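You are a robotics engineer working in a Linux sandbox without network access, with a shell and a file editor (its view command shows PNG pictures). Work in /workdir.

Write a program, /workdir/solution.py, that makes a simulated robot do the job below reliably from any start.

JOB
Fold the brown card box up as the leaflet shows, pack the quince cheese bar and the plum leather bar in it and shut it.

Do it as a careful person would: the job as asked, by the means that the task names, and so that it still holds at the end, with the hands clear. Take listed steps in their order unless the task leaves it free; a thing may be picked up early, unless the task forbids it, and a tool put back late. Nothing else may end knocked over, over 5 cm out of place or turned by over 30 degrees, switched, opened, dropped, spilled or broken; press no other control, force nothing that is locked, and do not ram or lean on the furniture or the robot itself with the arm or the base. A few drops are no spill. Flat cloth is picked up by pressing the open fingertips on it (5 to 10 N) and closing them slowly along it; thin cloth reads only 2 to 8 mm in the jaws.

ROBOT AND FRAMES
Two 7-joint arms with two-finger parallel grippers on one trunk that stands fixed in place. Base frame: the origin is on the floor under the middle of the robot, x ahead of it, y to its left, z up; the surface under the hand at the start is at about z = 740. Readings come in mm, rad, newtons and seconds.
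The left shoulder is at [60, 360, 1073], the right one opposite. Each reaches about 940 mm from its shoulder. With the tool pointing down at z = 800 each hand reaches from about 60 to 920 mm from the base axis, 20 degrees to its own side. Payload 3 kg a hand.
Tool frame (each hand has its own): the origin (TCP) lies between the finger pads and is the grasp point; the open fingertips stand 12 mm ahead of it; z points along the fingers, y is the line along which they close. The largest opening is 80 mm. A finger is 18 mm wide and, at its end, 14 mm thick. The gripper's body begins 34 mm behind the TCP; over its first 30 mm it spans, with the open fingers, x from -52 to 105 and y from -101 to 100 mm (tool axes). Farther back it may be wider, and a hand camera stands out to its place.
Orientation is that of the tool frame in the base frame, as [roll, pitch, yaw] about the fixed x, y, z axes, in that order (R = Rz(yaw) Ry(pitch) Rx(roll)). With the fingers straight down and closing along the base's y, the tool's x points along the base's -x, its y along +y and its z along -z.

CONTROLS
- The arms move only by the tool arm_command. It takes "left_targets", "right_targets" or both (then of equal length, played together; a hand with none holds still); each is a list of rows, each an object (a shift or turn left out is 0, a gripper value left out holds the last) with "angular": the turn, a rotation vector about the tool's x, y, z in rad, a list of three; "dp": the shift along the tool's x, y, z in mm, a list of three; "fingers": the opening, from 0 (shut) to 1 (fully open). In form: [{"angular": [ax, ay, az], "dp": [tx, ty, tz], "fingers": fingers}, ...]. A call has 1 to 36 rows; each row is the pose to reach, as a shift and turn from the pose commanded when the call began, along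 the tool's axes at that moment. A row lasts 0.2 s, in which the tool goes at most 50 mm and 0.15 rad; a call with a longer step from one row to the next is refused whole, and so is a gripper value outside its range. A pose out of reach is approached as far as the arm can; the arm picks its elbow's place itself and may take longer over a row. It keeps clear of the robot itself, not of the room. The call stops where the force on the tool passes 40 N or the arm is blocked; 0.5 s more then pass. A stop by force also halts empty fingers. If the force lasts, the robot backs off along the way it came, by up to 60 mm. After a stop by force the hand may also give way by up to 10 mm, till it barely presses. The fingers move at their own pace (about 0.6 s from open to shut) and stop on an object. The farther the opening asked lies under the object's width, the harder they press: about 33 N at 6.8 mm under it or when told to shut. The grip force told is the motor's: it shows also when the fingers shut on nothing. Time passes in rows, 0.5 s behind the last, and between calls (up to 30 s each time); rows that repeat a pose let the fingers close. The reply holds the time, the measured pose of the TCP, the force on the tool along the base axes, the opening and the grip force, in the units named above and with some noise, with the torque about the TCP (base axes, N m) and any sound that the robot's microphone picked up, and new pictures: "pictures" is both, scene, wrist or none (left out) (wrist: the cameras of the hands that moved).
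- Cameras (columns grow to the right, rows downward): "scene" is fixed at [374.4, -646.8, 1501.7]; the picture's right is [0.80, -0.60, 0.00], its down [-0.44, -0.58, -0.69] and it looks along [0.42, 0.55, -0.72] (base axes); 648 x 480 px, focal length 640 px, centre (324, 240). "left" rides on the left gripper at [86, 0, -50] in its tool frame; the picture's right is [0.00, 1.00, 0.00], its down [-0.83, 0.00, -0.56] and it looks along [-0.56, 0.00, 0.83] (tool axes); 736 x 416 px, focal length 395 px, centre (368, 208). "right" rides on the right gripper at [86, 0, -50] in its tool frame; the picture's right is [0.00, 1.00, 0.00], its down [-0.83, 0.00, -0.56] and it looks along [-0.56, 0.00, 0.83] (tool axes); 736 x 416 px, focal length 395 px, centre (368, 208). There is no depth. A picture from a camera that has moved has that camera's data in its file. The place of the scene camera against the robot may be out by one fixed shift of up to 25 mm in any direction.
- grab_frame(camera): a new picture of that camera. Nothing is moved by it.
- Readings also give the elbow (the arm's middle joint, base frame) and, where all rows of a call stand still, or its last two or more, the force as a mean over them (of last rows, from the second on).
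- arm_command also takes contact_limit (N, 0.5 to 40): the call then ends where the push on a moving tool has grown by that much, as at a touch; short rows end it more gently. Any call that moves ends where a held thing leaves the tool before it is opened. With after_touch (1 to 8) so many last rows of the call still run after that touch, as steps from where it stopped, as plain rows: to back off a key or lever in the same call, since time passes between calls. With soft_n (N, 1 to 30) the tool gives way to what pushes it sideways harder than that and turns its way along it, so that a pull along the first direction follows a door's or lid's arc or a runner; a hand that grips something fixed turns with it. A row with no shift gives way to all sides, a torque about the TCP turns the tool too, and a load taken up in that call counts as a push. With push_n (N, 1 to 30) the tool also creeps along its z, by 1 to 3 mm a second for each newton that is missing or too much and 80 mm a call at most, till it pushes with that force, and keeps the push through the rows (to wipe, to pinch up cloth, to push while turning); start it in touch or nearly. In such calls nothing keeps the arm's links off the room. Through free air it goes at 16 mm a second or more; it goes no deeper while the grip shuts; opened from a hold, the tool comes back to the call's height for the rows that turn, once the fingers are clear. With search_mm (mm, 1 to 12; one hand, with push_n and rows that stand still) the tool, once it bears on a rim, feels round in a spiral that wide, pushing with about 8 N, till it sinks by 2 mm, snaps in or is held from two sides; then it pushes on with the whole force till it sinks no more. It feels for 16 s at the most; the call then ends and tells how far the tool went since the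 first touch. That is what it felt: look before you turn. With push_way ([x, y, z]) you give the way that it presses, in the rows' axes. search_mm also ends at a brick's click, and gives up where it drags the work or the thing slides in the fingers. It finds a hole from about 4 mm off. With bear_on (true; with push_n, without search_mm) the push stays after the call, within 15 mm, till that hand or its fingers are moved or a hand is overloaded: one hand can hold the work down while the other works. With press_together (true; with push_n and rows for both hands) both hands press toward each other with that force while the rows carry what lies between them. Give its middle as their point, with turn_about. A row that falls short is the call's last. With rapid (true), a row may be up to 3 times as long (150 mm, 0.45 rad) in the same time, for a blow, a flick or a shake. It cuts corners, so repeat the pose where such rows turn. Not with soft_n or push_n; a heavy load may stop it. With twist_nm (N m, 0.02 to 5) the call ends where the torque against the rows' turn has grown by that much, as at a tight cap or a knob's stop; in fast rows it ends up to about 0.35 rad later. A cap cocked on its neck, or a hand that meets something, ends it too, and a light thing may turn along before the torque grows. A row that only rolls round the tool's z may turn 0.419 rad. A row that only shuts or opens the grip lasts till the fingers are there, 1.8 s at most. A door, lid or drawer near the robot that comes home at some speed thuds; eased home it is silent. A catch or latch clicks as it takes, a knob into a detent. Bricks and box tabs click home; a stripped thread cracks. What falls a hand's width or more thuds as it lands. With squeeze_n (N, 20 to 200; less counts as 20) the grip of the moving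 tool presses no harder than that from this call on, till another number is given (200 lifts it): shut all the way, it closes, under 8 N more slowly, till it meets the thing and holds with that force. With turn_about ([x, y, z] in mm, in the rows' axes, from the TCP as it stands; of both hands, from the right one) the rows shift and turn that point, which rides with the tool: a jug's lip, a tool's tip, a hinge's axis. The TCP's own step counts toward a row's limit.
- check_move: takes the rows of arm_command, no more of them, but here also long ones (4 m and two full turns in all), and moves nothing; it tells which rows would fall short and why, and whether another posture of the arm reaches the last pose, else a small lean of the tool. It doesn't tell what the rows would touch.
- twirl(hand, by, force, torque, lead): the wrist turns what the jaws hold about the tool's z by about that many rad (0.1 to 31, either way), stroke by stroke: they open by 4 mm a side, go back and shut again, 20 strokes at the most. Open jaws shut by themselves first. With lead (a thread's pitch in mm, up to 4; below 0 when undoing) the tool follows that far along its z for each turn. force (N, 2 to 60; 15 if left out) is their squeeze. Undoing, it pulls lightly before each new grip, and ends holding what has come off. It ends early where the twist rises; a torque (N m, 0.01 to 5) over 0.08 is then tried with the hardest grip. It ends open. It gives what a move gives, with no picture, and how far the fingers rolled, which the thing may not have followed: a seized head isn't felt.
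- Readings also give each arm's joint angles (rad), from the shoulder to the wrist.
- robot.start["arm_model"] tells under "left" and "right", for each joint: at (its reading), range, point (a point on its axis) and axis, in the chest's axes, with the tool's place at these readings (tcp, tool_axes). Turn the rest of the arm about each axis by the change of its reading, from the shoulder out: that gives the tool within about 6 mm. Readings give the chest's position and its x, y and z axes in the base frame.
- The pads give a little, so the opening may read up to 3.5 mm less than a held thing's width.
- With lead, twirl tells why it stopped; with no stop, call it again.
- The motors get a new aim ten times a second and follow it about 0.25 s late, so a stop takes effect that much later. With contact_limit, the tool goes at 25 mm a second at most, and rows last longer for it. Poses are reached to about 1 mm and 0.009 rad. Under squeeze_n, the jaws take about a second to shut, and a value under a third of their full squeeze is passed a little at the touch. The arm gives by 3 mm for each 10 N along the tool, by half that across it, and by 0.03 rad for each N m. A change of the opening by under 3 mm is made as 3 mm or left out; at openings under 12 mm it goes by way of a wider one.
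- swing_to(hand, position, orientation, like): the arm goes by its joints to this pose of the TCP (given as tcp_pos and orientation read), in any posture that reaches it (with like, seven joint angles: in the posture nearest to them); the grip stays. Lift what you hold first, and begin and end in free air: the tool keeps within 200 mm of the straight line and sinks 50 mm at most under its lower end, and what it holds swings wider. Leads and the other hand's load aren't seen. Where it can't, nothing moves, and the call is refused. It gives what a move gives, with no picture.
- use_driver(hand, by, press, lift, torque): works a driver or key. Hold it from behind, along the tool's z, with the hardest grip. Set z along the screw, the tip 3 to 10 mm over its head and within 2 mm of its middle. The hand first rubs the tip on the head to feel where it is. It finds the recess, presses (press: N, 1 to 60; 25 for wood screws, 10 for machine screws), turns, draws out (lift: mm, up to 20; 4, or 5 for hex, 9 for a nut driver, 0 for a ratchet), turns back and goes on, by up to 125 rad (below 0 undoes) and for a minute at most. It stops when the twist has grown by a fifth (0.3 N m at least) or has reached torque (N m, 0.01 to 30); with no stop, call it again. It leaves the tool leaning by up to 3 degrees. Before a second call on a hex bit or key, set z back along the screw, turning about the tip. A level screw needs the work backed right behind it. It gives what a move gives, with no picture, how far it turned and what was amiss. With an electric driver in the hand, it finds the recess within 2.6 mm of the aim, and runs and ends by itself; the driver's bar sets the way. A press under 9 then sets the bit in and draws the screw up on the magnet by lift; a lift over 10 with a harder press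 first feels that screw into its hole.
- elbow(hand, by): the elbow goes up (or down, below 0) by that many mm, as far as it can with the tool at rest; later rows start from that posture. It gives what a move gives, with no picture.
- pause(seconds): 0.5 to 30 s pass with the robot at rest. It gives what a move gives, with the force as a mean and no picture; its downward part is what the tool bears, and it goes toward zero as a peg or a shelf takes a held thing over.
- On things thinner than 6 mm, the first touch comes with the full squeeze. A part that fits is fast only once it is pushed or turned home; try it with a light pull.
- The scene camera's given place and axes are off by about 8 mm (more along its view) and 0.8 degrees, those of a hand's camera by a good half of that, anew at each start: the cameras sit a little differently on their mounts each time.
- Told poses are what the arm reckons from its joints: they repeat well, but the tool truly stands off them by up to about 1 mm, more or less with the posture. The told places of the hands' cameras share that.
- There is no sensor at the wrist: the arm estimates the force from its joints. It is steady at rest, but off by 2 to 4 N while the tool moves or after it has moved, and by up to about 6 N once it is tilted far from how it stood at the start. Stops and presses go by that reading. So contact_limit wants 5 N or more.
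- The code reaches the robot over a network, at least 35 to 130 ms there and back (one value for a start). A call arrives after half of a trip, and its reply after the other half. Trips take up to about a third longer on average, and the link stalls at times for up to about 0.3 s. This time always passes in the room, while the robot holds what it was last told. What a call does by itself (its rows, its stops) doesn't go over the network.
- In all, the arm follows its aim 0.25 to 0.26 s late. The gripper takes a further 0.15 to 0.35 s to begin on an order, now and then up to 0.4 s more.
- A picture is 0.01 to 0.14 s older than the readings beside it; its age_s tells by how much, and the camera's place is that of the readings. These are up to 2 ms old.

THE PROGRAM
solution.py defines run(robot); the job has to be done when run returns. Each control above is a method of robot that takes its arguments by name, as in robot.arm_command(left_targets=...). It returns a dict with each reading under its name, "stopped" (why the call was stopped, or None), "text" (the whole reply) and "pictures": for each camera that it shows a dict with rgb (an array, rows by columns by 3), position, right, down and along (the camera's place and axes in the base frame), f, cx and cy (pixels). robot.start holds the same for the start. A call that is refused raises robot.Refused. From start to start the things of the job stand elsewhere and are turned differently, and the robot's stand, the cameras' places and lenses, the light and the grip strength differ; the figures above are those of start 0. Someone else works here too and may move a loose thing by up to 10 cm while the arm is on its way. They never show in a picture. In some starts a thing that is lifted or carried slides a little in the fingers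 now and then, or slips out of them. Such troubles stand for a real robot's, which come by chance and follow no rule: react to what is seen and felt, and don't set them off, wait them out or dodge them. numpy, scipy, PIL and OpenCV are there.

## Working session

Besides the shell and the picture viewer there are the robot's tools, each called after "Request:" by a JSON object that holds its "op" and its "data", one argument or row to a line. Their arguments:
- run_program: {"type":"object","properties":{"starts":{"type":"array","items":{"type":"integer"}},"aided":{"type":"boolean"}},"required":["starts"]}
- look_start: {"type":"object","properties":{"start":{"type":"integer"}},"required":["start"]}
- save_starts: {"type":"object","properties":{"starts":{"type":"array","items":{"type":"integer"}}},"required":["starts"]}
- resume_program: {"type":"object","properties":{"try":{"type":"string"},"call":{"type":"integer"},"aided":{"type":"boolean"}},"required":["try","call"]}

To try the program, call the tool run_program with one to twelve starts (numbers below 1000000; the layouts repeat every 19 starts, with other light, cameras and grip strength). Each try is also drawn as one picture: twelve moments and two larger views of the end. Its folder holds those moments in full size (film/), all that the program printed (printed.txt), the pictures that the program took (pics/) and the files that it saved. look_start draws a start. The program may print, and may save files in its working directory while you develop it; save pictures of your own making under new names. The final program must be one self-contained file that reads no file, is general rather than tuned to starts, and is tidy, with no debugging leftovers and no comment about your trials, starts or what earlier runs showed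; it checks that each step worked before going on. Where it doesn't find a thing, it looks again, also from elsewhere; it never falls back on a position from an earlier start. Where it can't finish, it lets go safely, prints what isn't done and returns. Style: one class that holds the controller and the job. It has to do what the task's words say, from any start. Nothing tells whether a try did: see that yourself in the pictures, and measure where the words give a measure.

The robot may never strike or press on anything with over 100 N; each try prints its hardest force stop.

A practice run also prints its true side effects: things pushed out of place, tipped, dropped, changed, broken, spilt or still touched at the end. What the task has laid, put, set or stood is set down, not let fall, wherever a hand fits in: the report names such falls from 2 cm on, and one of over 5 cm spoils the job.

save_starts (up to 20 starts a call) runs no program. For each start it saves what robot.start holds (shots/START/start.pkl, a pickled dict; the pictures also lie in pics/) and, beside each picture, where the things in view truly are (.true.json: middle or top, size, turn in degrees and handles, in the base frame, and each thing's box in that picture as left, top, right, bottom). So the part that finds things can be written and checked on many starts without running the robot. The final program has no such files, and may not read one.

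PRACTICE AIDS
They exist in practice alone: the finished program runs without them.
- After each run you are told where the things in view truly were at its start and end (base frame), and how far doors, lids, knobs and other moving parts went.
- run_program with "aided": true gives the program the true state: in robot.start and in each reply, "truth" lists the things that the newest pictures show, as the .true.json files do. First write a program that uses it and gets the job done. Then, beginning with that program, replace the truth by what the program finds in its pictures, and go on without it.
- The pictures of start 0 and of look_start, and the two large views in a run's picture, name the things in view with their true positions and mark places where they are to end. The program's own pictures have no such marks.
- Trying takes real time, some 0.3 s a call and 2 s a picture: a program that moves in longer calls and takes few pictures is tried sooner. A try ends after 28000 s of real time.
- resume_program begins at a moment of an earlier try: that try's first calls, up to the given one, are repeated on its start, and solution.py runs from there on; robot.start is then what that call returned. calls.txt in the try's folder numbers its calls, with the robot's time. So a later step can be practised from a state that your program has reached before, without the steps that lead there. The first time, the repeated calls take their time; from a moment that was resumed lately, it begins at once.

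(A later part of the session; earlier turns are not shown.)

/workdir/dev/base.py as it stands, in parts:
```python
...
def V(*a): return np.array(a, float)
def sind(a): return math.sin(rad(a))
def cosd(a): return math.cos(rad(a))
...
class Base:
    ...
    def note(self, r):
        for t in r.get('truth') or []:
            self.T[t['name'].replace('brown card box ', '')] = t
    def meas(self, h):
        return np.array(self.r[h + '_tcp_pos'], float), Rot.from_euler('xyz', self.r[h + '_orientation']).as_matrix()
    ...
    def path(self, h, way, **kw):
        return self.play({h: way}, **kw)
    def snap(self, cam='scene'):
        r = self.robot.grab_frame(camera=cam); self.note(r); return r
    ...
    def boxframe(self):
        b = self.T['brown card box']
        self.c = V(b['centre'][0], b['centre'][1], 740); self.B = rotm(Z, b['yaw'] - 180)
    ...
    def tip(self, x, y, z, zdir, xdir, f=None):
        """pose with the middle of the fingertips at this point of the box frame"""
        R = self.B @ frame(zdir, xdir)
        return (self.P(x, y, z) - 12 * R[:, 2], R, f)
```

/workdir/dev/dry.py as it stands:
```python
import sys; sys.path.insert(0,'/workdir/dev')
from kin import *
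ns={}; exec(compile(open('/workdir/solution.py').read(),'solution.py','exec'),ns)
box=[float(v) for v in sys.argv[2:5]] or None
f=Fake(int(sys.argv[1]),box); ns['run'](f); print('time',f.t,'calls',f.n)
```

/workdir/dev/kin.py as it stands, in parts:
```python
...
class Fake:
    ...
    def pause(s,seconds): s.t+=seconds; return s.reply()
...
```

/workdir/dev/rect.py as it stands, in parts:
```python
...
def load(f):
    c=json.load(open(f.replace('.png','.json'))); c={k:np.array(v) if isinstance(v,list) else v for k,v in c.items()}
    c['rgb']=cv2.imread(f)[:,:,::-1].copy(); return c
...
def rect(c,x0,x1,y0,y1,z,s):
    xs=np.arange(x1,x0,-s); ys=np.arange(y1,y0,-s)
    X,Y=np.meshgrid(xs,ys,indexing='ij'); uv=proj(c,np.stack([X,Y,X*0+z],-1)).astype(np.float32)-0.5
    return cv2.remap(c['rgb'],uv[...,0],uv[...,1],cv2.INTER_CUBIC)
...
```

View /workdir/pics/a.png

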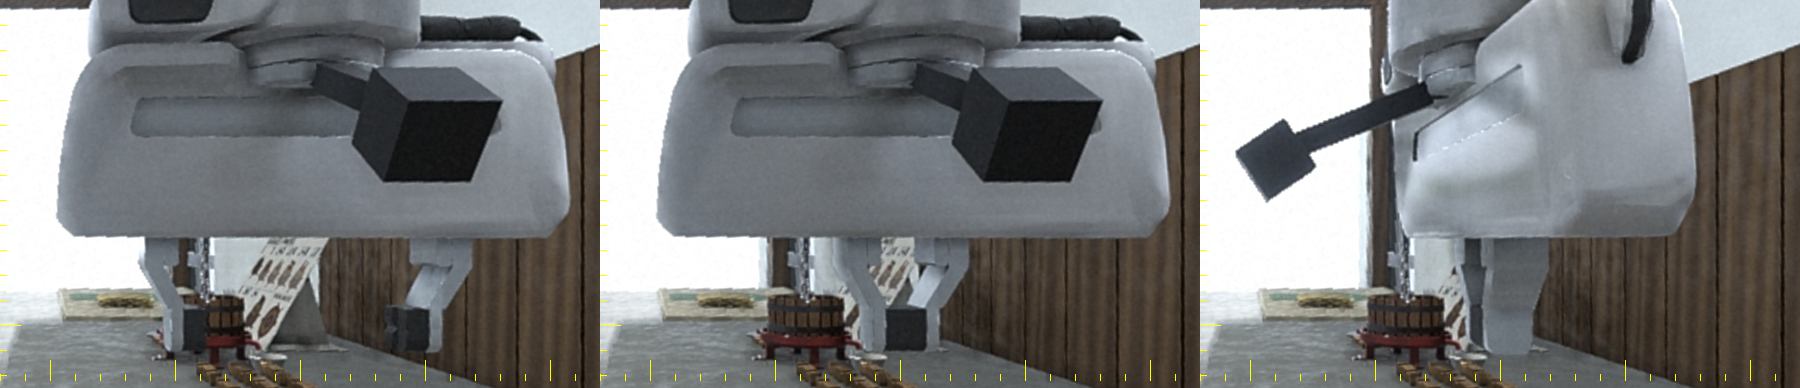

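```bash
cd /workdir; cat > dev/e1.py <<'EOF'
def run(robot):
    b = Base(robot); b.boxframe()
    R_ = ['right']
    fake = 'Fake' in str(robot)
    h = 'right'; out = V(-1, 0, 0); xdir = V(0, -1, 0)
    def pose(u, w, phi, o):
        ez = out * sind(phi) - Z * cosd(phi)
        return b.tip(*(out * (91.5 + u) + Z * w), ez, xdir, o / 80)
    def bite(th, o, press, lead=0):
        E = V(47.5 * cosd(th) + 1.5 * sind(th), 1.5 + 47.5 * sind(th) - 1.5 * cosd(th))
        s = 0.5
        L = math.hypot(o + 14, s)
        phi = math.degrees(math.asin((E[1] - 3) / L) - math.atan2(s, o + 14))
        ey, ez = V(cosd(phi), sind(phi)), V(sind(phi), -cosd(phi))
        M = E + s * ez - o / 2 * ey
        return pose(M[0], M[1] - press, phi + press * 0.22, o)
    def show(t): b.show(t, R_); print('      open', b.r['right_opening'], b.r['right_finger_force'], 'tq', b.r['right_ft_torque'], 'ori', np.degrees(Rot.from_matrix(b.meas(h)[1] @ b.cmd[h][1].T).as_rotvec()))
    b.path(h, [pose(10, 150, 0, 80), pose(10, 10, -0.7, 80)])
    b.path(h, [pose(10, -5.5, -0.7, 80)] * 2, step=5); show('press')
    b.path(h, [pose(11.5, -5.5, -0.7, 76), pose(11.5, -5.5, -0.7, 76), pose(11.5, -5.5, -0.7, 72), pose(11.5, -5.5, -0.7, 72)]); show('close')
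    t0 = 0
    for t1, o in ((8, 72), (16, 69), (26, 66), (36, 63), (46, 59), (55, 55)):
        b.path(h, [bite(t, o, 7.5) for t in np.linspace(t0, t1, 5)[1:]]); show('th %d' % t1); t0 = t1
        if t1 > 10 and b.T['right side']['now'] < 4 and not fake: return
    b.snap('scene')
    p, R, f = bite(55, 55, -3)
    b.path(h, [(p, R, 1)] * 2); show('rel')
    b.path(h, [pose(2, 8, 0, 80)]); show('upright')
    b.path(h, [pose(0, 8, 0, o) for o in (60, 40, 20, 0, 0)]); show('pinch')
    for a in (10, 20):
        b.path(h, [pose(-8 * sind(a), 8, -a, 0)] * 2); show('over %d' % a)
    b.path(h, [pose(-8 * sind(20), 8, -20, 30), pose(0, 10, 0, 50)]); show('rel')
    b.r = robot.pause(seconds=3); b.note(b.r); show('3s')
    b.snap('scene')
EOF
cat dev/base.py dev/e1.py > solution.py; python3 dev/dry.py 8 2>&1| grep -E 'fake|time|Err'
```

```text
time 26.400000000000002 calls 15
```

Request:
{"op": "run_program", "data": {
  "starts": [8],
  "aided": true
}}

```text
start 8: the program ran to its end; ended at 15 s after 5 calls; force stops 0; side effects: sk box is still touched; picture: runs/010_start8/film.png
truly, at the start (base frame, mm): brown card box middle [699.0, -194.0, 741.0], turned 180.0 degrees; quince cheese bar middle [585.0, 156.0, 750.0], turned 87.0 degrees; brown card box inside top [699.0, -196.0, 743.0], turned 180.0 degrees; plum leather bar middle [702.0, 111.0, 750.0], turned 79.0 degrees; brown card box right side middle [584.0, -194.0, 741.0], turned to 0.0 degrees (shut 90.0, open 0.0); brown card box right back ear middle [583.0, -304.0, 741.0], turned to 0.0 degrees (shut 90.0, open 0.0); brown card box back wall middle [699.0, -305.0, 741.0], turned to -0.0 degrees (shut 90.0, open 0.0); brown card box right front ear middle [585.0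, -81.0, 741.0], turned to -0.0 degrees (shut 90.0, open 0.0); brown card box right lid wing middle [592.0, -413.0, 741.0], turned to 0.0 degrees (shut 90.0, open 0.0); brown card box front wall middle [700.0, -84.0, 741.0], turned to -0.0 degrees (shut 90.0, open 0.0); brown card box lid middle [698.0, -411.0, 741.0], turned to 0.0 degrees (shut 90.0, open 0.0); brown card box wall top middle [700.0, -56.0, 741.0], turned to -0.0 degrees (shut 90.0, open 0.0); brown card box left side middle [815.0, -195.0, 741.0], turned to 0.0 degrees (shut 90.0, open 0.0); brown card box left back ear middle [814.0, -305.0, 741.0], turned to 0.0 degrees (shut 90.0, open 0.0); brown card box inner wall middle [700.0, -29.0, 741.0], turned to 0.0 degrees (shut 90.0, open 0.0); brown card box left lid wing middle [804.0, -414.0, 741.0], turned to 0.0 degrees (shut 90.0, open 0.0)
truly, at the end (base frame, mm): brown card box middle [702.0, -194.0, 741.0], turned 179.0 degrees; quince cheese bar middle [585.0, 156.0, 750.0], turned 87.0 degrees; brown card box inside top [702.0, -196.0, 743.0], turned 179.0 degrees; plum leather bar middle [702.0, 111.0, 750.0], turned 79.0 degrees; brown card box right side middle [586.0, -193.0, 742.0], turned to 0.5 degrees (shut 90.0, open 0.0); brown card box right back ear middle [585.0, -303.0, 742.0], turned to 0.0 degrees (shut 90.0, open 0.0); brown card box back wall middle [700.0, -305.0, 742.0], turned to 0.0 degrees (shut 90.0, open 0.0); brown card box front wall middle [703.0, -84.0, 742.0], turned to 0.0 degrees (shut 90.0, open 0.0); brown card box wall top middle [703.0, -56.0, 742.0], turned to -0.0 degrees (shut 90.0, open 0.0); brown card box inner wall middle [703.0, -29.0, 742.0], turned to -0.0 degrees (shut 90.0, open 0.0);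 brown card box left side middle [817.0, -195.0, 742.0], turned to 0.0 degrees (shut 90.0, open 0.0); brown card box right lid wing middle [594.0, -413.0, 742.0], turned to 0.0 degrees (shut 90.0, open 0.0); brown card box lid middle [699.0, -411.0, 742.0], turned to -0.0 degrees (shut 90.0, open 0.0); brown card box left back ear middle [816.0, -306.0, 742.0], turned to 0.0 degrees (shut 90.0, open 0.0); brown card box left front ear middle [818.0, -83.0, 742.0], turned to 0.1 degrees (shut 90.0, open 0.0); brown card box left lid wing middle [805.0, -415.0, 742.0], turned to 0.0 degrees (shut 90.0, open 0.0)
truly, parts that move: brown card box right side turns from 90 (shut) to 0 (open) degrees: 0 at the start, 0 to 6 on the way, 0.5 at the end; brown card box right back ear turns from 90 (shut) to 0 (open) degrees: 0 at the start, 0 to 0 on the way, 0 at the end; brown card box back wall turns from 90 (shut) to 0 (open) degrees: -0 at the start, -0 to -0 on the way, 0 at the end; brown card box right front ear turns from 90 (shut) to 0 (open) degrees: -0 at the start, -0 to -0 on the way, 0 at the end; brown card box right lid wing turns from 90 (shut) to 0 (open) degrees: 0 at the start, 0 to 0 on the way, 0 at the end; brown card box front wall turns from 90 (shut) to 0 (open) degrees: -0 at the start, -0 to -0 on the way, 0 at the end; brown card box lid turns from 90 (shut) to 0 (open) degrees: 0 at the start, 0 to 0 on the way, -0 at the end; brown card box wall top turns from 90 (shut) to 0 (open) degrees: -0 at the start, -0 to -0 on the way, -0 at the end
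press t=6 box 701 -194 741 180 0 |  | r[-99.4   0.2   2.4] F[-3.   0.3 18.3]
      open 78.9 0.0 tq [-0.14, -0.31, 0.09] ori [ 0.2 -1.  -0.1]
close t=12 box 700 -194 741 180 0 |  | r[-99.7   0.4   2.4] F[-2.1  0.9 18.1]
      open 75.9 9.3 tq [-0.13, -0.3, 0.18] ori [ 0.3 -1.  -0.2]
th 8 t=13 box 700 -194 741 180 0 | RS=6.0 | r[-99.7   0.6   5.3] F[-2.3 -1.3 14.4]
      open 75.9 8.9 tq [-0.02, -0.84, 0.13] ori [ 0.2 -1.8 -0.2]
th 16 t=15 box 702 -194 741 179 0 |  | r[-100.6    0.7    8.3] F[-2.9  1.8 12.3]
      open 68.0 0.0 tq [-0.26, -0.81, -0.02] ori [ 0.2 -1.6 -0.2]
```

```bash
cd /workdir; head -8 $(ls -d runs/* | tail -1)/printed.txt
```

```text
press t=6 box 701 -194 741 180 0 |  | r[-99.4   0.2   2.4] F[-3.   0.3 18.3]
      open 78.9 0.0 tq [-0.14, -0.31, 0.09] ori [ 0.2 -1.  -0.1]
close t=12 box 700 -194 741 180 0 |  | r[-99.7   0.4   2.4] F[-2.1  0.9 18.1]
      open 75.9 9.3 tq [-0.13, -0.3, 0.18] ori [ 0.3 -1.  -0.2]
th 8 t=13 box 700 -194 741 180 0 | RS=6.0 | r[-99.7   0.6   5.3] F[-2.3 -1.3 14.4]
      open 75.9 8.9 tq [-0.02, -0.84, 0.13] ori [ 0.2 -1.8 -0.2]
th 16 t=15 box 702 -194 741 179 0 |  | r[-100.6    0.7    8.3] F[-2.9  1.8 12.3]
      open 68.0 0.0 tq [-0.26, -0.81, -0.02] ori [ 0.2 -1.6 -0.2]
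```

```bash
cd /workdir; cat > /tmp/f.py <<'EOF'
import sys; sys.path.insert(0,'dev')
from rect import *
for i in range(19):
  res=[]
  for cam in ('right','left','scene'):
    c=load(f'shots/{i}/pics/000_{cam}.png')
    im=rect(c,450,620,-650,400,740,1).astype(float)
    blue=(im[...,2]-im[...,0])/(im.sum(-1)+20)>0.11
    e=[]
    for j in range(0,im.shape[1],10):
        col=blue[:,j]; k=np.where(col[:-1]&~col[1:])[0]
        k=[a for a in k if a>20 and col[a-20:a].all() and a+10<len(col) and im[a+1:a+10,j].sum(-1).min()>30 and not col[a+1:a+10].any()]
        if k: e.append((400-j,620-k[-1]-0.5))
    if len(e)>8:
        e=np.array(e); m=np.median(e[:,1]); g=e[abs(e[:,1]-m)<8]; res.append('%s %.1f (%d, slope %.1f deg)'%(cam,m,len(g),np.degrees(np.polyfit(g[:,0],g[:,1],1)[0]) if len(g)>3 else 0))
  print(i,res)
EOF
python3 /tmp/f.py
```

```text
0 []
1 ['right 515.5 (22, slope 0.3 deg)', 'left 502.5 (17, slope 0.2 deg)', 'scene 533.0 (18, slope 0.2 deg)']
2 ['left 509.5 (55, slope -0.0 deg)', 'scene 507.5 (57, slope -0.9 deg)']
3 ['right 515.5 (42, slope -0.2 deg)', 'scene 496.5 (61, slope -0.1 deg)']
4 ['scene 511.5 (44, slope -0.6 deg)']
5 ['scene 506.5 (26, slope -0.1 deg)']
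6 []
7 ['scene 530.0 (68, slope -0.6 deg)']
8 ['scene 506.5 (55, slope -0.1 deg)']
9 ['right 509.5 (45, slope -0.3 deg)', 'left 516.5 (45, slope 0.3 deg)', 'scene 511.5 (71, slope -0.3 deg)']
10 []
11 ['left 514.5 (22, slope -0.3 deg)', 'scene 514.5 (27, slope 0.4 deg)']
12 []
13 ['scene 557.5 (27, slope -0.7 deg)']
14 ['right 516.5 (47, slope 0.3 deg)', 'scene 507.5 (18, slope -0.8 deg)']
15 []
16 ['left 525.5 (19, slope -0.1 deg)', 'scene 515.5 (59, slope 0.0 deg)']
17 ['right 555.5 (15, slope -0.3 deg)', 'left 570.5 (40, slope 0.0 deg)', 'scene 569.5 (42, slope 0.5 deg)']
18 []
```

```bash
cd /workdir; ls; ls dev runs; cat dev/base.py; cat dev/e1.py
```

```text
dev
pics
runs
shots
solution.py
start0
dev:
base.py
dry.py
e1.py
geo.py
kin.py
mont.py
rect.py

runs:
002_start8
003_start8
004_start5
005_start5
006_start5
007_start5
008_start5
009_start5
010_start8
import math, json, pickle
import numpy as np
import cv2
from scipy.spatial.transform import Rotation as Rot
np.set_printoptions(precision=1, suppress=True, linewidth=200)

DOWN = np.array([[-1., 0, 0], [0, 1, 0], [0, 0, -1]])
X, Y, Z = np.eye(3)
rad = math.radians
def unit(v):
    v = np.asarray(v, float); return v / np.linalg.norm(v)
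def rotm(axis, deg):
    return Rot.from_rotvec(unit(axis) * rad(deg)).as_matrix()
def frame(z, x):
    z = unit(z); x = np.asarray(x, float); x = unit(x - z * (x @ z)); return np.column_stack([x, np.cross(z, x), z])
def V(*a): return np.array(a, float)
def sind(a): return math.sin(rad(a))
def cosd(a): return math.cos(rad(a))
HANDS = ('left', 'right')

class Base:
    def __init__(self, robot):
        self.robot = robot
        self.r = robot.start
        self.cmd = {h: self.meas(h) for h in HANDS}
        self.T = {}
        self.note(self.r)
    def note(self, r):
        for t in r.get('truth') or []:
            self.T[t['name'].replace('brown card box ', '')] = t
    def meas(self, h):
        return np.array(self.r[h + '_tcp_pos'], float), Rot.from_euler('xyz', self.r[h + '_orientation']).as_matrix()
    def force(self, h): return np.array(self.r[h + '_ft_force'])
    def row(self, h, p, R, f=None):
        p0, R0 = self.cmd[h]
        d = {'dp': (R0.T @ (p - p0)).tolist(), 'angular': Rot.from_matrix(R0.T @ R).as_rotvec().tolist()}
        if f is not None: d['fingers'] = float(f)
        return d
    def play(self, ways, step=45, astep=0.13, **kw):
        """ways: {hand: [(p,R,f), ...]} equal length"""
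        n = len(next(iter(ways.values())))
        rows = {h: [] for h in ways}
        last = {h: self.cmd[h] for h in ways}
        for i in range(n):
            k = 1; seg = {}
            for h in ways:
                w = ways[h][i]
                p = last[h][0] if w[0] is None else np.asarray(w[0], float)
                R = last[h][1] if len(w) < 2 or w[1] is None else w[1]
                f = w[2] if len(w) > 2 else None
                rv = Rot.from_matrix(last[h][1].T @ R).as_rotvec()
                k = max(k, math.ceil(np.linalg.norm(p - last[h][0]) / step), math.ceil(np.linalg.norm(rv) / astep))
                seg[h] = (p, R, f, rv)
            for h, (p, R, f, rv) in seg.items():
                p0, R0 = last[h]
                rows[h] += [(p0 + (p - p0) * (j / k), R0 @ Rot.from_rotvec(rv * j / k).as_matrix(), f) for j in range(1, k + 1)]
                last[h] = (p, R)
        n = len(next(iter(rows.values())))
        pics = kw.pop('pictures', None)
        for k in range(0, n, 36):
            args = {h + '_targets': [self.row(h, *w) for w in rows[h][k:k + 36]] for h in rows}
            if pics and k + 36 >= n: args['pictures'] = pics
            self.r = self.robot.arm_command(**args, **kw); self.note(self.r)
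            short = [l for l in self.r['text'].split('\n') if 'reach' in l or 'sound' in l or 'heard' in l]
            if short: print('   !!', short)
            if self.r['stopped'] or any('reach' in l for l in short):
                if self.r['stopped']: print('   stopped:', self.r['stopped'])
                for h in rows: self.cmd[h] = self.meas(h)
                return False
            for h in rows: self.cmd[h] = rows[h][k:k + 36][-1][:2]
        return True
    def go(self, h, p=None, R=None, f=None, **kw):
        return self.play({h: [(p, R, f)]}, **kw)
    def path(self, h, way, **kw):
        return self.play({h: way}, **kw)
    def snap(self, cam='scene'):
        r = self.robot.grab_frame(camera=cam); self.note(r); return r
    def angles(self):
        return {k: t['now'] for k, t in self.T.items() if 'now' in t and abs(t['now']) > 0.5}
    def show(self, tag='', hands=HANDS):
        b = self.T['brown card box']
        tips = {h: self.B.T @ (self.meas(h)[0] + 12 * self.meas(h)[1][:, 2] - self.c) for h in HANDS}
        ang = ' '.join('%s=%.1f' % (''.join(w[0] for w in k.split()).upper() if k != 'lid' else 'LID', v) for k, v in sorted(self.angles().items()))
        print(tag, 't=%.0f' % self.r['time_s'], 'box', *['%.0f' % v for v in b['centre'] + [b['yaw'], b['tilt']]], '|', ang, '|', *['%s%s F%s' % (h[0], tips[h], self.B.T @ self.force(h)) for h in hands])
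    def boxframe(self):
        b = self.T['brown card box']
        self.c = V(b['centre'][0], b['centre'][1], 740); self.B = rotm(Z, b['yaw'] - 180)
    def P(self, x, y, z): return self.c + self.B @ V(x, y, z)
    def tip(self, x, y, z, zdir, xdir, f=None):
        """pose with the middle of the fingertips at this point of the box frame"""
        R = self.B @ frame(zdir, xdir)
        return (self.P(x, y, z) - 12 * R[:, 2], R, f)
def run(robot):
    b = Base(robot); b.boxframe()
    R_ = ['right']
    fake = 'Fake' in str(robot)
    h = 'right'; out = V(-1, 0, 0); xdir = V(0, -1, 0)
    def pose(u, w, phi, o):
        ez = out * sind(phi) - Z * cosd(phi)
        return b.tip(*(out * (91.5 + u) + Z * w), ez, xdir, o / 80)
    def bite(th, o, press, lead=0):
        E = V(47.5 * cosd(th) + 1.5 * sind(th), 1.5 + 47.5 * sind(th) - 1.5 * cosd(th))
        s = 0.5
        L = math.hypot(o + 14, s)
        phi = math.degrees(math.asin((E[1] - 3) / L) - math.atan2(s, o + 14))
        ey, ez = V(cosd(phi), sind(phi)), V(sind(phi), -cosd(phi))
        M = E + s * ez - o / 2 * ey
        return pose(M[0], M[1] - press, phi + press * 0.22, o)
    def show(t): b.show(t, R_); print('      open', b.r['right_opening'], b.r['right_finger_force'], 'tq', b.r['right_ft_torque'], 'ori', np.degrees(Rot.from_matrix(b.meas(h)[1] @ b.cmd[h][1].T).as_rotvec()))
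    b.path(h, [pose(10, 150, 0, 80), pose(10, 10, -0.7, 80)])
    b.path(h, [pose(10, -5.5, -0.7, 80)] * 2, step=5); show('press')
    b.path(h, [pose(11.5, -5.5, -0.7, 76), pose(11.5, -5.5, -0.7, 76), pose(11.5, -5.5, -0.7, 72), pose(11.5, -5.5, -0.7, 72)]); show('close')
    t0 = 0
    for t1, o in ((8, 72), (16, 69), (26, 66), (36, 63), (46, 59), (55, 55)):
        b.path(h, [bite(t, o, 7.5) for t in np.linspace(t0, t1, 5)[1:]]); show('th %d' % t1); t0 = t1
        if t1 > 10 and b.T['right side']['now'] < 4 and not fake: return
    b.snap('scene')
    p, R, f = bite(55, 55, -3)
    b.path(h, [(p, R, 1)] * 2); show('rel')
    b.path(h, [pose(2, 8, 0, 80)]); show('upright')
    b.path(h, [pose(0, 8, 0, o) for o in (60, 40, 20, 0, 0)]); show('pinch')
    for a in (10, 20):
        b.path(h, [pose(-8 * sind(a), 8, -a, 0)] * 2); show('over %d' % a)
    b.path(h, [pose(-8 * sind(20), 8, -20, 30), pose(0, 10, 0, 50)]); show('rel')
    b.r = robot.pause(seconds=3); b.note(b.r); show('3s')
    b.snap('scene')
```

```bash
cd /workdir; cat dev/kin.py; cat dev/dry.py; cat dev/rect.py; cat dev/mont.py; cat dev/geo.py
```

```text
import pickle, numpy as np, math
from scipy.spatial.transform import Rotation as Rot
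S=pickle.load(open('/workdir/shots/0/start.pkl','rb'))
def rodr(a,t):
    K=np.array([[0,-a[2],a[1]],[a[2],0,-a[0]],[-a[1],a[0],0]]); return np.eye(3)+math.sin(t)*K+(1-math.cos(t))*K@K
class Arm:
    def __init__(s,h):
        m=S['arm_model'][h]; s.h=h
        s.at=np.array(m['at']); s.rng=np.array(m['range']); o=np.array([0,0,1073.])
        s.pt=np.array(m['point'])+o; s.ax=np.array(m['axis']); s.ax/=np.linalg.norm(s.ax,axis=1)[:,None]
        s.tcp=np.array(m['tcp'])+o; s.R0=Rot.from_matrix(np.array(m['tool_axes']).T).as_matrix()
    def fk(s,q):
        R=np.eye(3); t=np.zeros(3); P=[];A=[]
        for i in range(7):
            p=R@s.pt[i]+t; a=R@s.ax[i]; P.append(p);A.append(a)
            Q=rodr(a,q[i]-s.at[i]); R=Q@R; t=Q@(t-p)+p
        return R@s.tcp+t, R@s.R0, np.array(P), np.array(A)
    def ik(s,p,R,q,it=30):
        q=np.array(q,float)
        for k in range(it):
            pp,RR,P,A=s.fk(q)
            e=np.r_[(p-pp)/300,Rot.from_matrix(R@RR.T).as_rotvec()]
            if np.linalg.norm(e)<3e-4: break
            J=np.vstack([np.cross(A,pp-P).T/300,A.T])
            w=np.ones(7)
            for _ in range(3):
                Jw=J*w
                dq=w*(Jw.T@np.linalg.solve(Jw@Jw.T+1e-3*np.eye(6),e))
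                lo=s.rng[:,0].copy(); lo[3]=0.5
                bad=((q+dq<lo)|(q+dq>s.rng[:,1]))&(w>0)
                if not bad.any(): break
                w[bad]=0
            q=np.clip(q+dq*min(1,0.3/max(1e-9,abs(dq).max())),lo,s.rng[:,1])
        pp,RR,_,_=s.fk(q)
        return q,np.linalg.norm(p-pp),np.linalg.norm(Rot.from_matrix(R@RR.T).as_rotvec())
    def spheres(s,q,opening=0):
        p,R,P,A=s.fk(q); out=[]
        def cap(a,b,r,n,name):
            for t in np.linspace(0,1,n): out.append((*(a+(b-a)*t),r,name))
        cap(P[1],P[2],62,5,0); cap(P[3]-A[3]*55,P[3]+A[3]*55,58,3,1)
        u=A[4]*np.sign(A[4]@(P[4]-P[3])); f0=P[4]-384*u
        cap(f0,f0+u*140,58,3,2)
        side=A[5]*(1 if s.h=='right' else 1)
        cap(f0+u*170+side*55,P[4]+side*75,38,5,3)
        cap(P[4]-side*5,P[4]+side*50,50,2,4)
        z=R[:,2]; top=p-207*z
        cap(top-z*35,top+z*70,47,4,5); cap(P[4],top,48,3,4)
        T=lambda *v:p+R@np.array(v,float)
        cap(T(0,-75,-60),T(0,75,-60),27,7,6); cap(T(0,-72,-85),T(0,72,-85),30,6,6)
        cap(T(86,0,-52),T(92,0,-56),18,2,7); cap(T(30,0,-90),T(86,0,-55),8,5,7)
        cap(T(-40,0,-70),T(-40,0,-110),12,3,7)
        for sg in (-1,1): cap(T(0,sg*(opening/2+7),3),T(0,sg*(opening/2+14),-30),10,4,8)
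        return np.array(out)
ARM={h:Arm(h) for h in ('left','right')}
NAMES=['upper','elbow','fore','fore2','wrist','link7','hand','cam','finger']
def gap(ql,qr,ol=0,orr=0):
    a=ARM['left'].spheres(ql,ol); b=ARM['right'].spheres(qr,orr)
    d=np.linalg.norm(a[:,None,:3]-b[None,:,:3],axis=2)-a[:,None,3]-b[None,:,3]
    i,j=np.unravel_index(d.argmin(),d.shape); return d[i,j],NAMES[int(a[i,4])],NAMES[int(b[j,4])]
class Fake:
    """kinematic stand-in for the robot"""
    class Refused(Exception): pass
    def __init__(s,start=0,box=None):
        import json
        s.start=pickle.load(open(f'/workdir/shots/{start}/start.pkl','rb'))
        s.q={h:np.array(s.start[h+'_joint angles']) for h in ARM}; s.o={h:80. for h in ARM}
        s.pose={h:(np.array(s.start[h+'_tcp_pos']),Rot.from_euler('xyz',s.start[h+'_orientation']).as_matrix()) for h in ARM}
        T={}
        for c in ['scene','left','right']:
            for t in json.load(open(f'/workdir/shots/{start}/pics/000_{c}.true.json'))['things']: T[t['name']]=t
        if box: T['brown card box'].update(centre=[box[0],box[1],741],yaw=180+box[2])
        s.truth=list(T.values()); s.start['truth']=s.truth; s.t=0; s.n=0; s.verbose=True
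    def reply(s,text=''):
        r=dict(s.start); r.update(text=text,stopped=None,time_s=s.t)
        for h in ARM:
            r[h+'_tcp_pos']=s.pose[h][0].tolist(); r[h+'_orientation']=Rot.from_matrix(s.pose[h][1]).as_euler('xyz').tolist(); r[h+'_joint angles']=s.q[h].tolist(); r[h+'_opening']=s.o[h]
        return r
    def arm_command(s,left_targets=None,right_targets=None,**kw):
        rows={h:t for h,t in (('left',left_targets),('right',right_targets)) if t}
        p0=dict(s.pose); n=len(next(iter(rows.values()))); worst=(1e9,); err={h:(0,0) for h in rows}; low={h:(1e9,) for h in rows}; s.n+=1
        assert n<=36
        for i in range(n):
            for h,t in rows.items():
                w=t[i]; p=p0[h][0]+p0[h][1]@np.array(w.get('dp',[0,0,0])); R=p0[h][1]@Rot.from_rotvec(w.get('angular',[0,0,0])).as_matrix()
                if 'fingers' in w: s.o[h]=80*w['fingers']
                s.q[h],e,ea=ARM[h].ik(p,R,s.q[h]); s.pose[h]=(p,R); err[h]=max(err[h],(e,ea))
                sp=ARM[h].spheres(s.q[h],s.o[h]); sp=sp[(sp[:,4]<8)&(sp[:,0]+sp[:,3]>505)]
                if len(sp): k=(sp[:,2]-sp[:,3]).argmin(); low[h]=min(low[h],(sp[k,2]-sp[k,3]-740,NAMES[int(sp[k,4])]))
            worst=min(worst,gap(s.q['left'],s.q['right'],s.o['left'],s.o['right'])+(i,))
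        s.t+=0.2*n+0.6
        msg=''
        if worst[0]<35: msg+=' GAP %.0f %s-%s row %d'%worst
        for h in rows:
            if err[h][0]>1.5 or err[h][1]>0.01: msg+=' %s SHORT %.0f %.2f'%(h,*err[h])
            if low[h][0]<8: msg+=' %s LOW %.0f %s'%(h,*low[h])
            m=np.minimum(s.q[h]-ARM[h].rng[:,0],ARM[h].rng[:,1]-s.q[h]); m[3]=min(m[3],s.q[h][3]-0.5)
            if m.min()<0.15: msg+=' %s LIMIT j%d %s'%(h,m.argmin()+1,np.round(s.q[h],2).tolist())
        if msg and s.verbose: print('   [fake call %d]'%s.n,msg)
        return s.reply()
    def swing_to(s,hand,position,orientation,like=None):
        R=Rot.from_euler('xyz',orientation).as_matrix(); p=np.array(position)
        s.q[hand],e,ea=ARM[hand].ik(p,R,like if like is not None else s.q[hand],200); s.pose[hand]=(p,R); s.t+=3
        if e>1: print('   swing SHORT',e)
        return s.reply()
    def pause(s,seconds): s.t+=seconds; return s.reply()
    def grab_frame(s,camera): return s.reply()
import sys; sys.path.insert(0,'/workdir/dev')
from kin import *
ns={}; exec(compile(open('/workdir/solution.py').read(),'solution.py','exec'),ns)
box=[float(v) for v in sys.argv[2:5]] or None
f=Fake(int(sys.argv[1]),box); ns['run'](f); print('time',f.t,'calls',f.n)
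import json,pickle,numpy as np,cv2
def load(f):
    c=json.load(open(f.replace('.png','.json'))); c={k:np.array(v) if isinstance(v,list) else v for k,v in c.items()}
    c['rgb']=cv2.imread(f)[:,:,::-1].copy(); return c
def proj(c,P):
    d=P-c['position']; z=d@c['along']
    return np.stack([c['cx']+c['f']*(d@c['right'])/z, c['cy']+c['f']*(d@c['down'])/z],-1)
def rect(c,x0,x1,y0,y1,z,s):
    xs=np.arange(x1,x0,-s); ys=np.arange(y1,y0,-s)
    X,Y=np.meshgrid(xs,ys,indexing='ij'); uv=proj(c,np.stack([X,Y,X*0+z],-1)).astype(np.float32)-0.5
    return cv2.remap(c['rgb'],uv[...,0],uv[...,1],cv2.INTER_CUBIC)
if __name__=='__main__':
    T=[]
    for i in range(19):
        im=rect(load(f'shots/{i}/pics/000_scene.png'),400,1300,-800,600,740,3)
        for x in range(400,1300,100): cv2.line(im,(0,int((1300-x)/3)),(8,int((1300-x)/3)),(255,255,0))
        for y in range(-800,600,100): cv2.line(im,(int((600-y)/3),0),(int((600-y)/3),8 if y else 300),(255,255,0))
        cv2.line(im,(0,int((1300-550)/3)),(500,int((1300-550)/3)),(255,0,0))
        cv2.putText(im,str(i),(12,30),0,0.8,(0,255,0),2)
        T.append(im)
    T.append(T[0]*0)
    cv2.imwrite('pics/a.png',np.vstack([np.hstack(T[k:k+4]) for k in range(0,20,4)])[:,:,::-1])
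    c=load('runs/003_start8/pics/002_right.png')
    im=rect(c,699-160,699+160,-194-360,-194+210,743,1/3)
    for x in range(-150,160,10): cv2.line(im,(0,(160-x)*3),(12 if x%50 else 30,(160-x)*3),(255,255,0))
    for y in range(-350,210,10): cv2.line(im,((210-y)*3,0),((210-y)*3,12 if y%50 else 30),(255,255,0))
    cv2.imwrite('pics/b.png',im[:,:,::-1])
import sys
from PIL import Image, ImageDraw
# usage: mont.py out cols scale files...
out,cols,sc=sys.argv[1],int(sys.argv[2]),float(sys.argv[3]); fs=sys.argv[4:]
ims=[Image.open(f).convert('RGB') for f in fs]
ims=[i.resize((int(i.width*sc),int(i.height*sc)),Image.LANCZOS) for i in ims]
w=max(i.width for i in ims); h=max(i.height for i in ims)
W=Image.new('RGB',(w*cols,h*((len(ims)+cols-1)//cols)))
for j,(im,f) in enumerate(zip(ims,fs)):
    ImageDraw.Draw(im).text((3,3),f.split('/')[-1],fill=(255,255,0))
    W.paste(im,((j%cols)*w,(j//cols)*h))
W.save(out)
import json,pickle,numpy as np
from collections import defaultdict
acc=defaultdict(list)
for i in range(19):
    T={}
    for c in ['scene','left','right']:
        for t in json.load(open(f'shots/{i}/pics/000_{c}.true.json'))['things']: T[t['name']]=t
    b=T['brown card box']; c=np.array(b['centre']); a=np.radians(b['yaw']-180)
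    if 'brown card box lid' in T and 'brown card box inner wall' in T:
        d=np.array(T['brown card box lid']['centre'])-np.array(T['brown card box inner wall']['centre']); a=np.arctan2(-d[1],-d[0])-np.pi/2
    R=np.array([[np.cos(a),-np.sin(a),0],[np.sin(a),np.cos(a),0],[0,0,1]])
    for n,t in T.items():
        if 'pivot' in t:
            acc[n].append(np.r_[R.T@(t['centre']-c),R.T@(t['pivot']-c),R.T@t['axis'],R.T@(t['handles'][0]-c) if 'handles' in t else [0,0,0]])
np.set_printoptions(precision=1,suppress=True,linewidth=200)
for n,v in acc.items(): print(f'{n[15:]:18s}',len(v),np.mean(v,0),np.std(v,0).max().round(1))
```

View /workdir/start0/pics/000_scene.png

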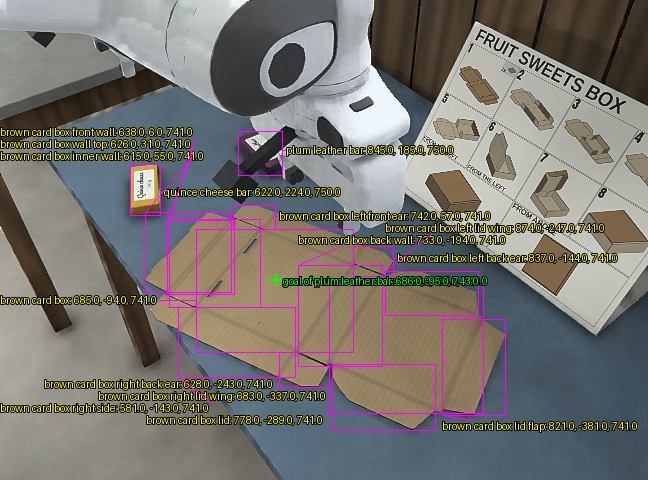

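```bash
cd /workdir; ls -la pics; ls runs/*/pics | head -80; cat shots/14/pics/000_scene.true.json | head -c 3000
```

```text
total 13000
drwxr-xr-x 2 agent agent    4096 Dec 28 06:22 .
drwxr-xr-x 7 agent agent    4096 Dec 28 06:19 ..
-rw-r--r-- 1 agent agent  948522 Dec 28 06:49 a.png
-rw-r--r-- 1 agent agent 1350444 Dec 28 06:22 b.png
-rw-r--r-- 1 agent agent 2500954 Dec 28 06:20 leaf.png
-rw-r--r-- 1 agent agent 4023303 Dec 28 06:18 m0.png
-rw-r--r-- 1 agent agent  487086 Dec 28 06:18 m18.png
-rw-r--r-- 1 agent agent 3984784 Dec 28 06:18 m9.png
runs/002_start8/pics:
000_left.json
000_left.png
000_right.json
000_right.png
000_scene.json
000_scene.png
002_right.json
002_right.png
003_right.json
003_right.png
005_right.json
005_right.png
006_right.json
006_right.png
006_scene.json
006_scene.png

runs/003_start8/pics:
000_left.json
000_left.png
000_right.json
000_right.png
000_scene.json
000_scene.png
002_right.json
002_right.png
003_right.json
003_right.png
005_right.json
005_right.png
006_right.json
006_right.png
007_right.json
007_right.png
013_right.json
013_right.png
015_right.json
015_right.png
018_right.json
018_right.png
020_right.json
020_right.png

runs/004_start5/pics:
000_left.json
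000_left.png
000_right.json
000_right.png
000_scene.json
000_scene.png
025_right.json
025_right.png
037_scene.json
037_scene.png
041_scene.json
041_scene.png
054_scene.json
054_scene.png

runs/005_start5/pics:
000_left.json
000_left.png
000_right.json
000_right.png
000_scene.json
000_scene.png
016_scene.json
016_scene.png
029_scene.json
029_scene.png

runs/006_start5/pics:
000_left.json
000_left.png
000_right.json
000_right.png
000_scene.json
000_scene.png

{"time_s": 0.0, "things": [{"name": "brown card box", "centre": [729.0, -227.0, 741.0], "size": [183.0, 173.0, 3.0], "yaw": -179.0, "tilt": 0, "foot_top_z": [740.0, 743.0], "box": [261, 250, 387, 344]}, {"name": "quince cheese bar", "centre": [818.0, 205.0, 750.0], "size": [110.0, 48.0, 20.0], "yaw": -9.0, "tilt": 0, "foot_top_z": [740.0, 760.0], "box": [257, 154, 303, 177]}, {"name": "brown card box inside", "top": [729.0, -229.0, 743.0], "size": [156.0, 136.0], "yaw": -179.0}, {"name": "plum leather bar", "centre": [890.0, 91.0, 750.0], "size": [110.0, 48.0, 20.0], "yaw": -19.0, "tilt": 0, "foot_top_z": [740.0, 760.0], "box": [302, 171, 348, 191]}, {"name": "brown card box right side", "centre": [613.0, -229.0, 741.0], "moves": "turns", "axis": [-0.01, 1.0, 0.0], "pivot": [637.0, -228.0, 741.0], "now": 0.0, "shut_open": [90.0, 0.0], "box": [239, 280, 297, 353]}, {"name": "brown card box right back ear", "centre": [615.0, -339.0, 741.0], "handles": [[619.0, -359.0, 741.0]], "moves": "turns", "axis": [-1.0, -0.01, 0.0], "pivot": [614.0, -312.0, 741.0], "now": 0.0, "shut_open": [90.0, 0.0], "box": [273, 343, 309, 376]}, {"name": "brown card box right front ear", "centre": [612.0, -116.0, 741.0], "handles": [[616.0, -93.0, 741.0]], "moves": "turns", "axis": [1.0, 0.01, 0.0], "pivot": [611.0, -146.0, 741.0], "now": -0.0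, "shut_open": [90.0, 0.0], "box": [233, 261, 260, 287]}, {"name": "brown card box back wall", "centre": [730.0, -338.0, 741.0], "moves": "turns", "axis": [-1.0, -0.01, 0.0], "pivot": [730.0, -314.0, 741.0], "now": -0.0, "shut_open": [90.0, 0.0], "box": [298, 306, 402, 366]}, {"name": "brown card box right lid wing", "centre": [626.0, -448.0, 741.0], "handles": [[613.0, -459.0, 741.0]], "moves": "turns", "axis": [-0.01, 1.0, 0.0], "pivot": [645.0, -445.0, 741.0], "now": 0.0, "shut_open": [90.0, 0.0], "box": [304, 367, 359, 450]}, {"name": "brown card box front wall", "centre": [727.0, -116.0, 741.0], "moves": "turns", "axis": [1.0, 0.01, 0.0], "pivot": [728.0, -140.0, 741.0], "now": -0.0, "shut_open": [90.0, 0.0], "box": [252, 236, 343, 279]}, {"name": "brown card box wall top", "centre": [727.0, -89.0, 741.0], "moves": "turns", "axis": [1.0, 0.01, 0.0], "pivot": [727.0, -92.0, 741.0], "now": -0.0, "shut_open": [90.0, 0.0], "box": [253, 235, 331, 263]}, {"name": "brown card box inner wall", "centre": [726.0, -62.0, 741.0], "handles": [[726.0, -46.0, 741.0]], "moves": "turns", "axis": [1.0, 0.01, 0.0], "pivot": [727.0, -86.0, 741.0], "now": 0.0, "shut_open": [90.0, 0.0], "box": [247, 223, 330, 261]}, {"name": "brown card box lid", "centre": [732.0, -443.0, 741.0], "moves": "turns", "axis": [-1.0, -0.01, 0.0], "pivot": [731.0, -362.0, 741.0], "now": 0.0, "shut_open": [90.0, 0.0], "box": [312, 326, 458, 451]}, {"name": "brown card box left side", "centre": [844.0, -225.0, 741.0], "moves": "turns", "axis": [0.01, -1.0, 0.0], "pivot": [820.0, -226.0, 741.0], "now": 0.0, "shut_open": [90.0, 0.0], "box": [344, 243, 408, 305]}, {"name": "brow
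```

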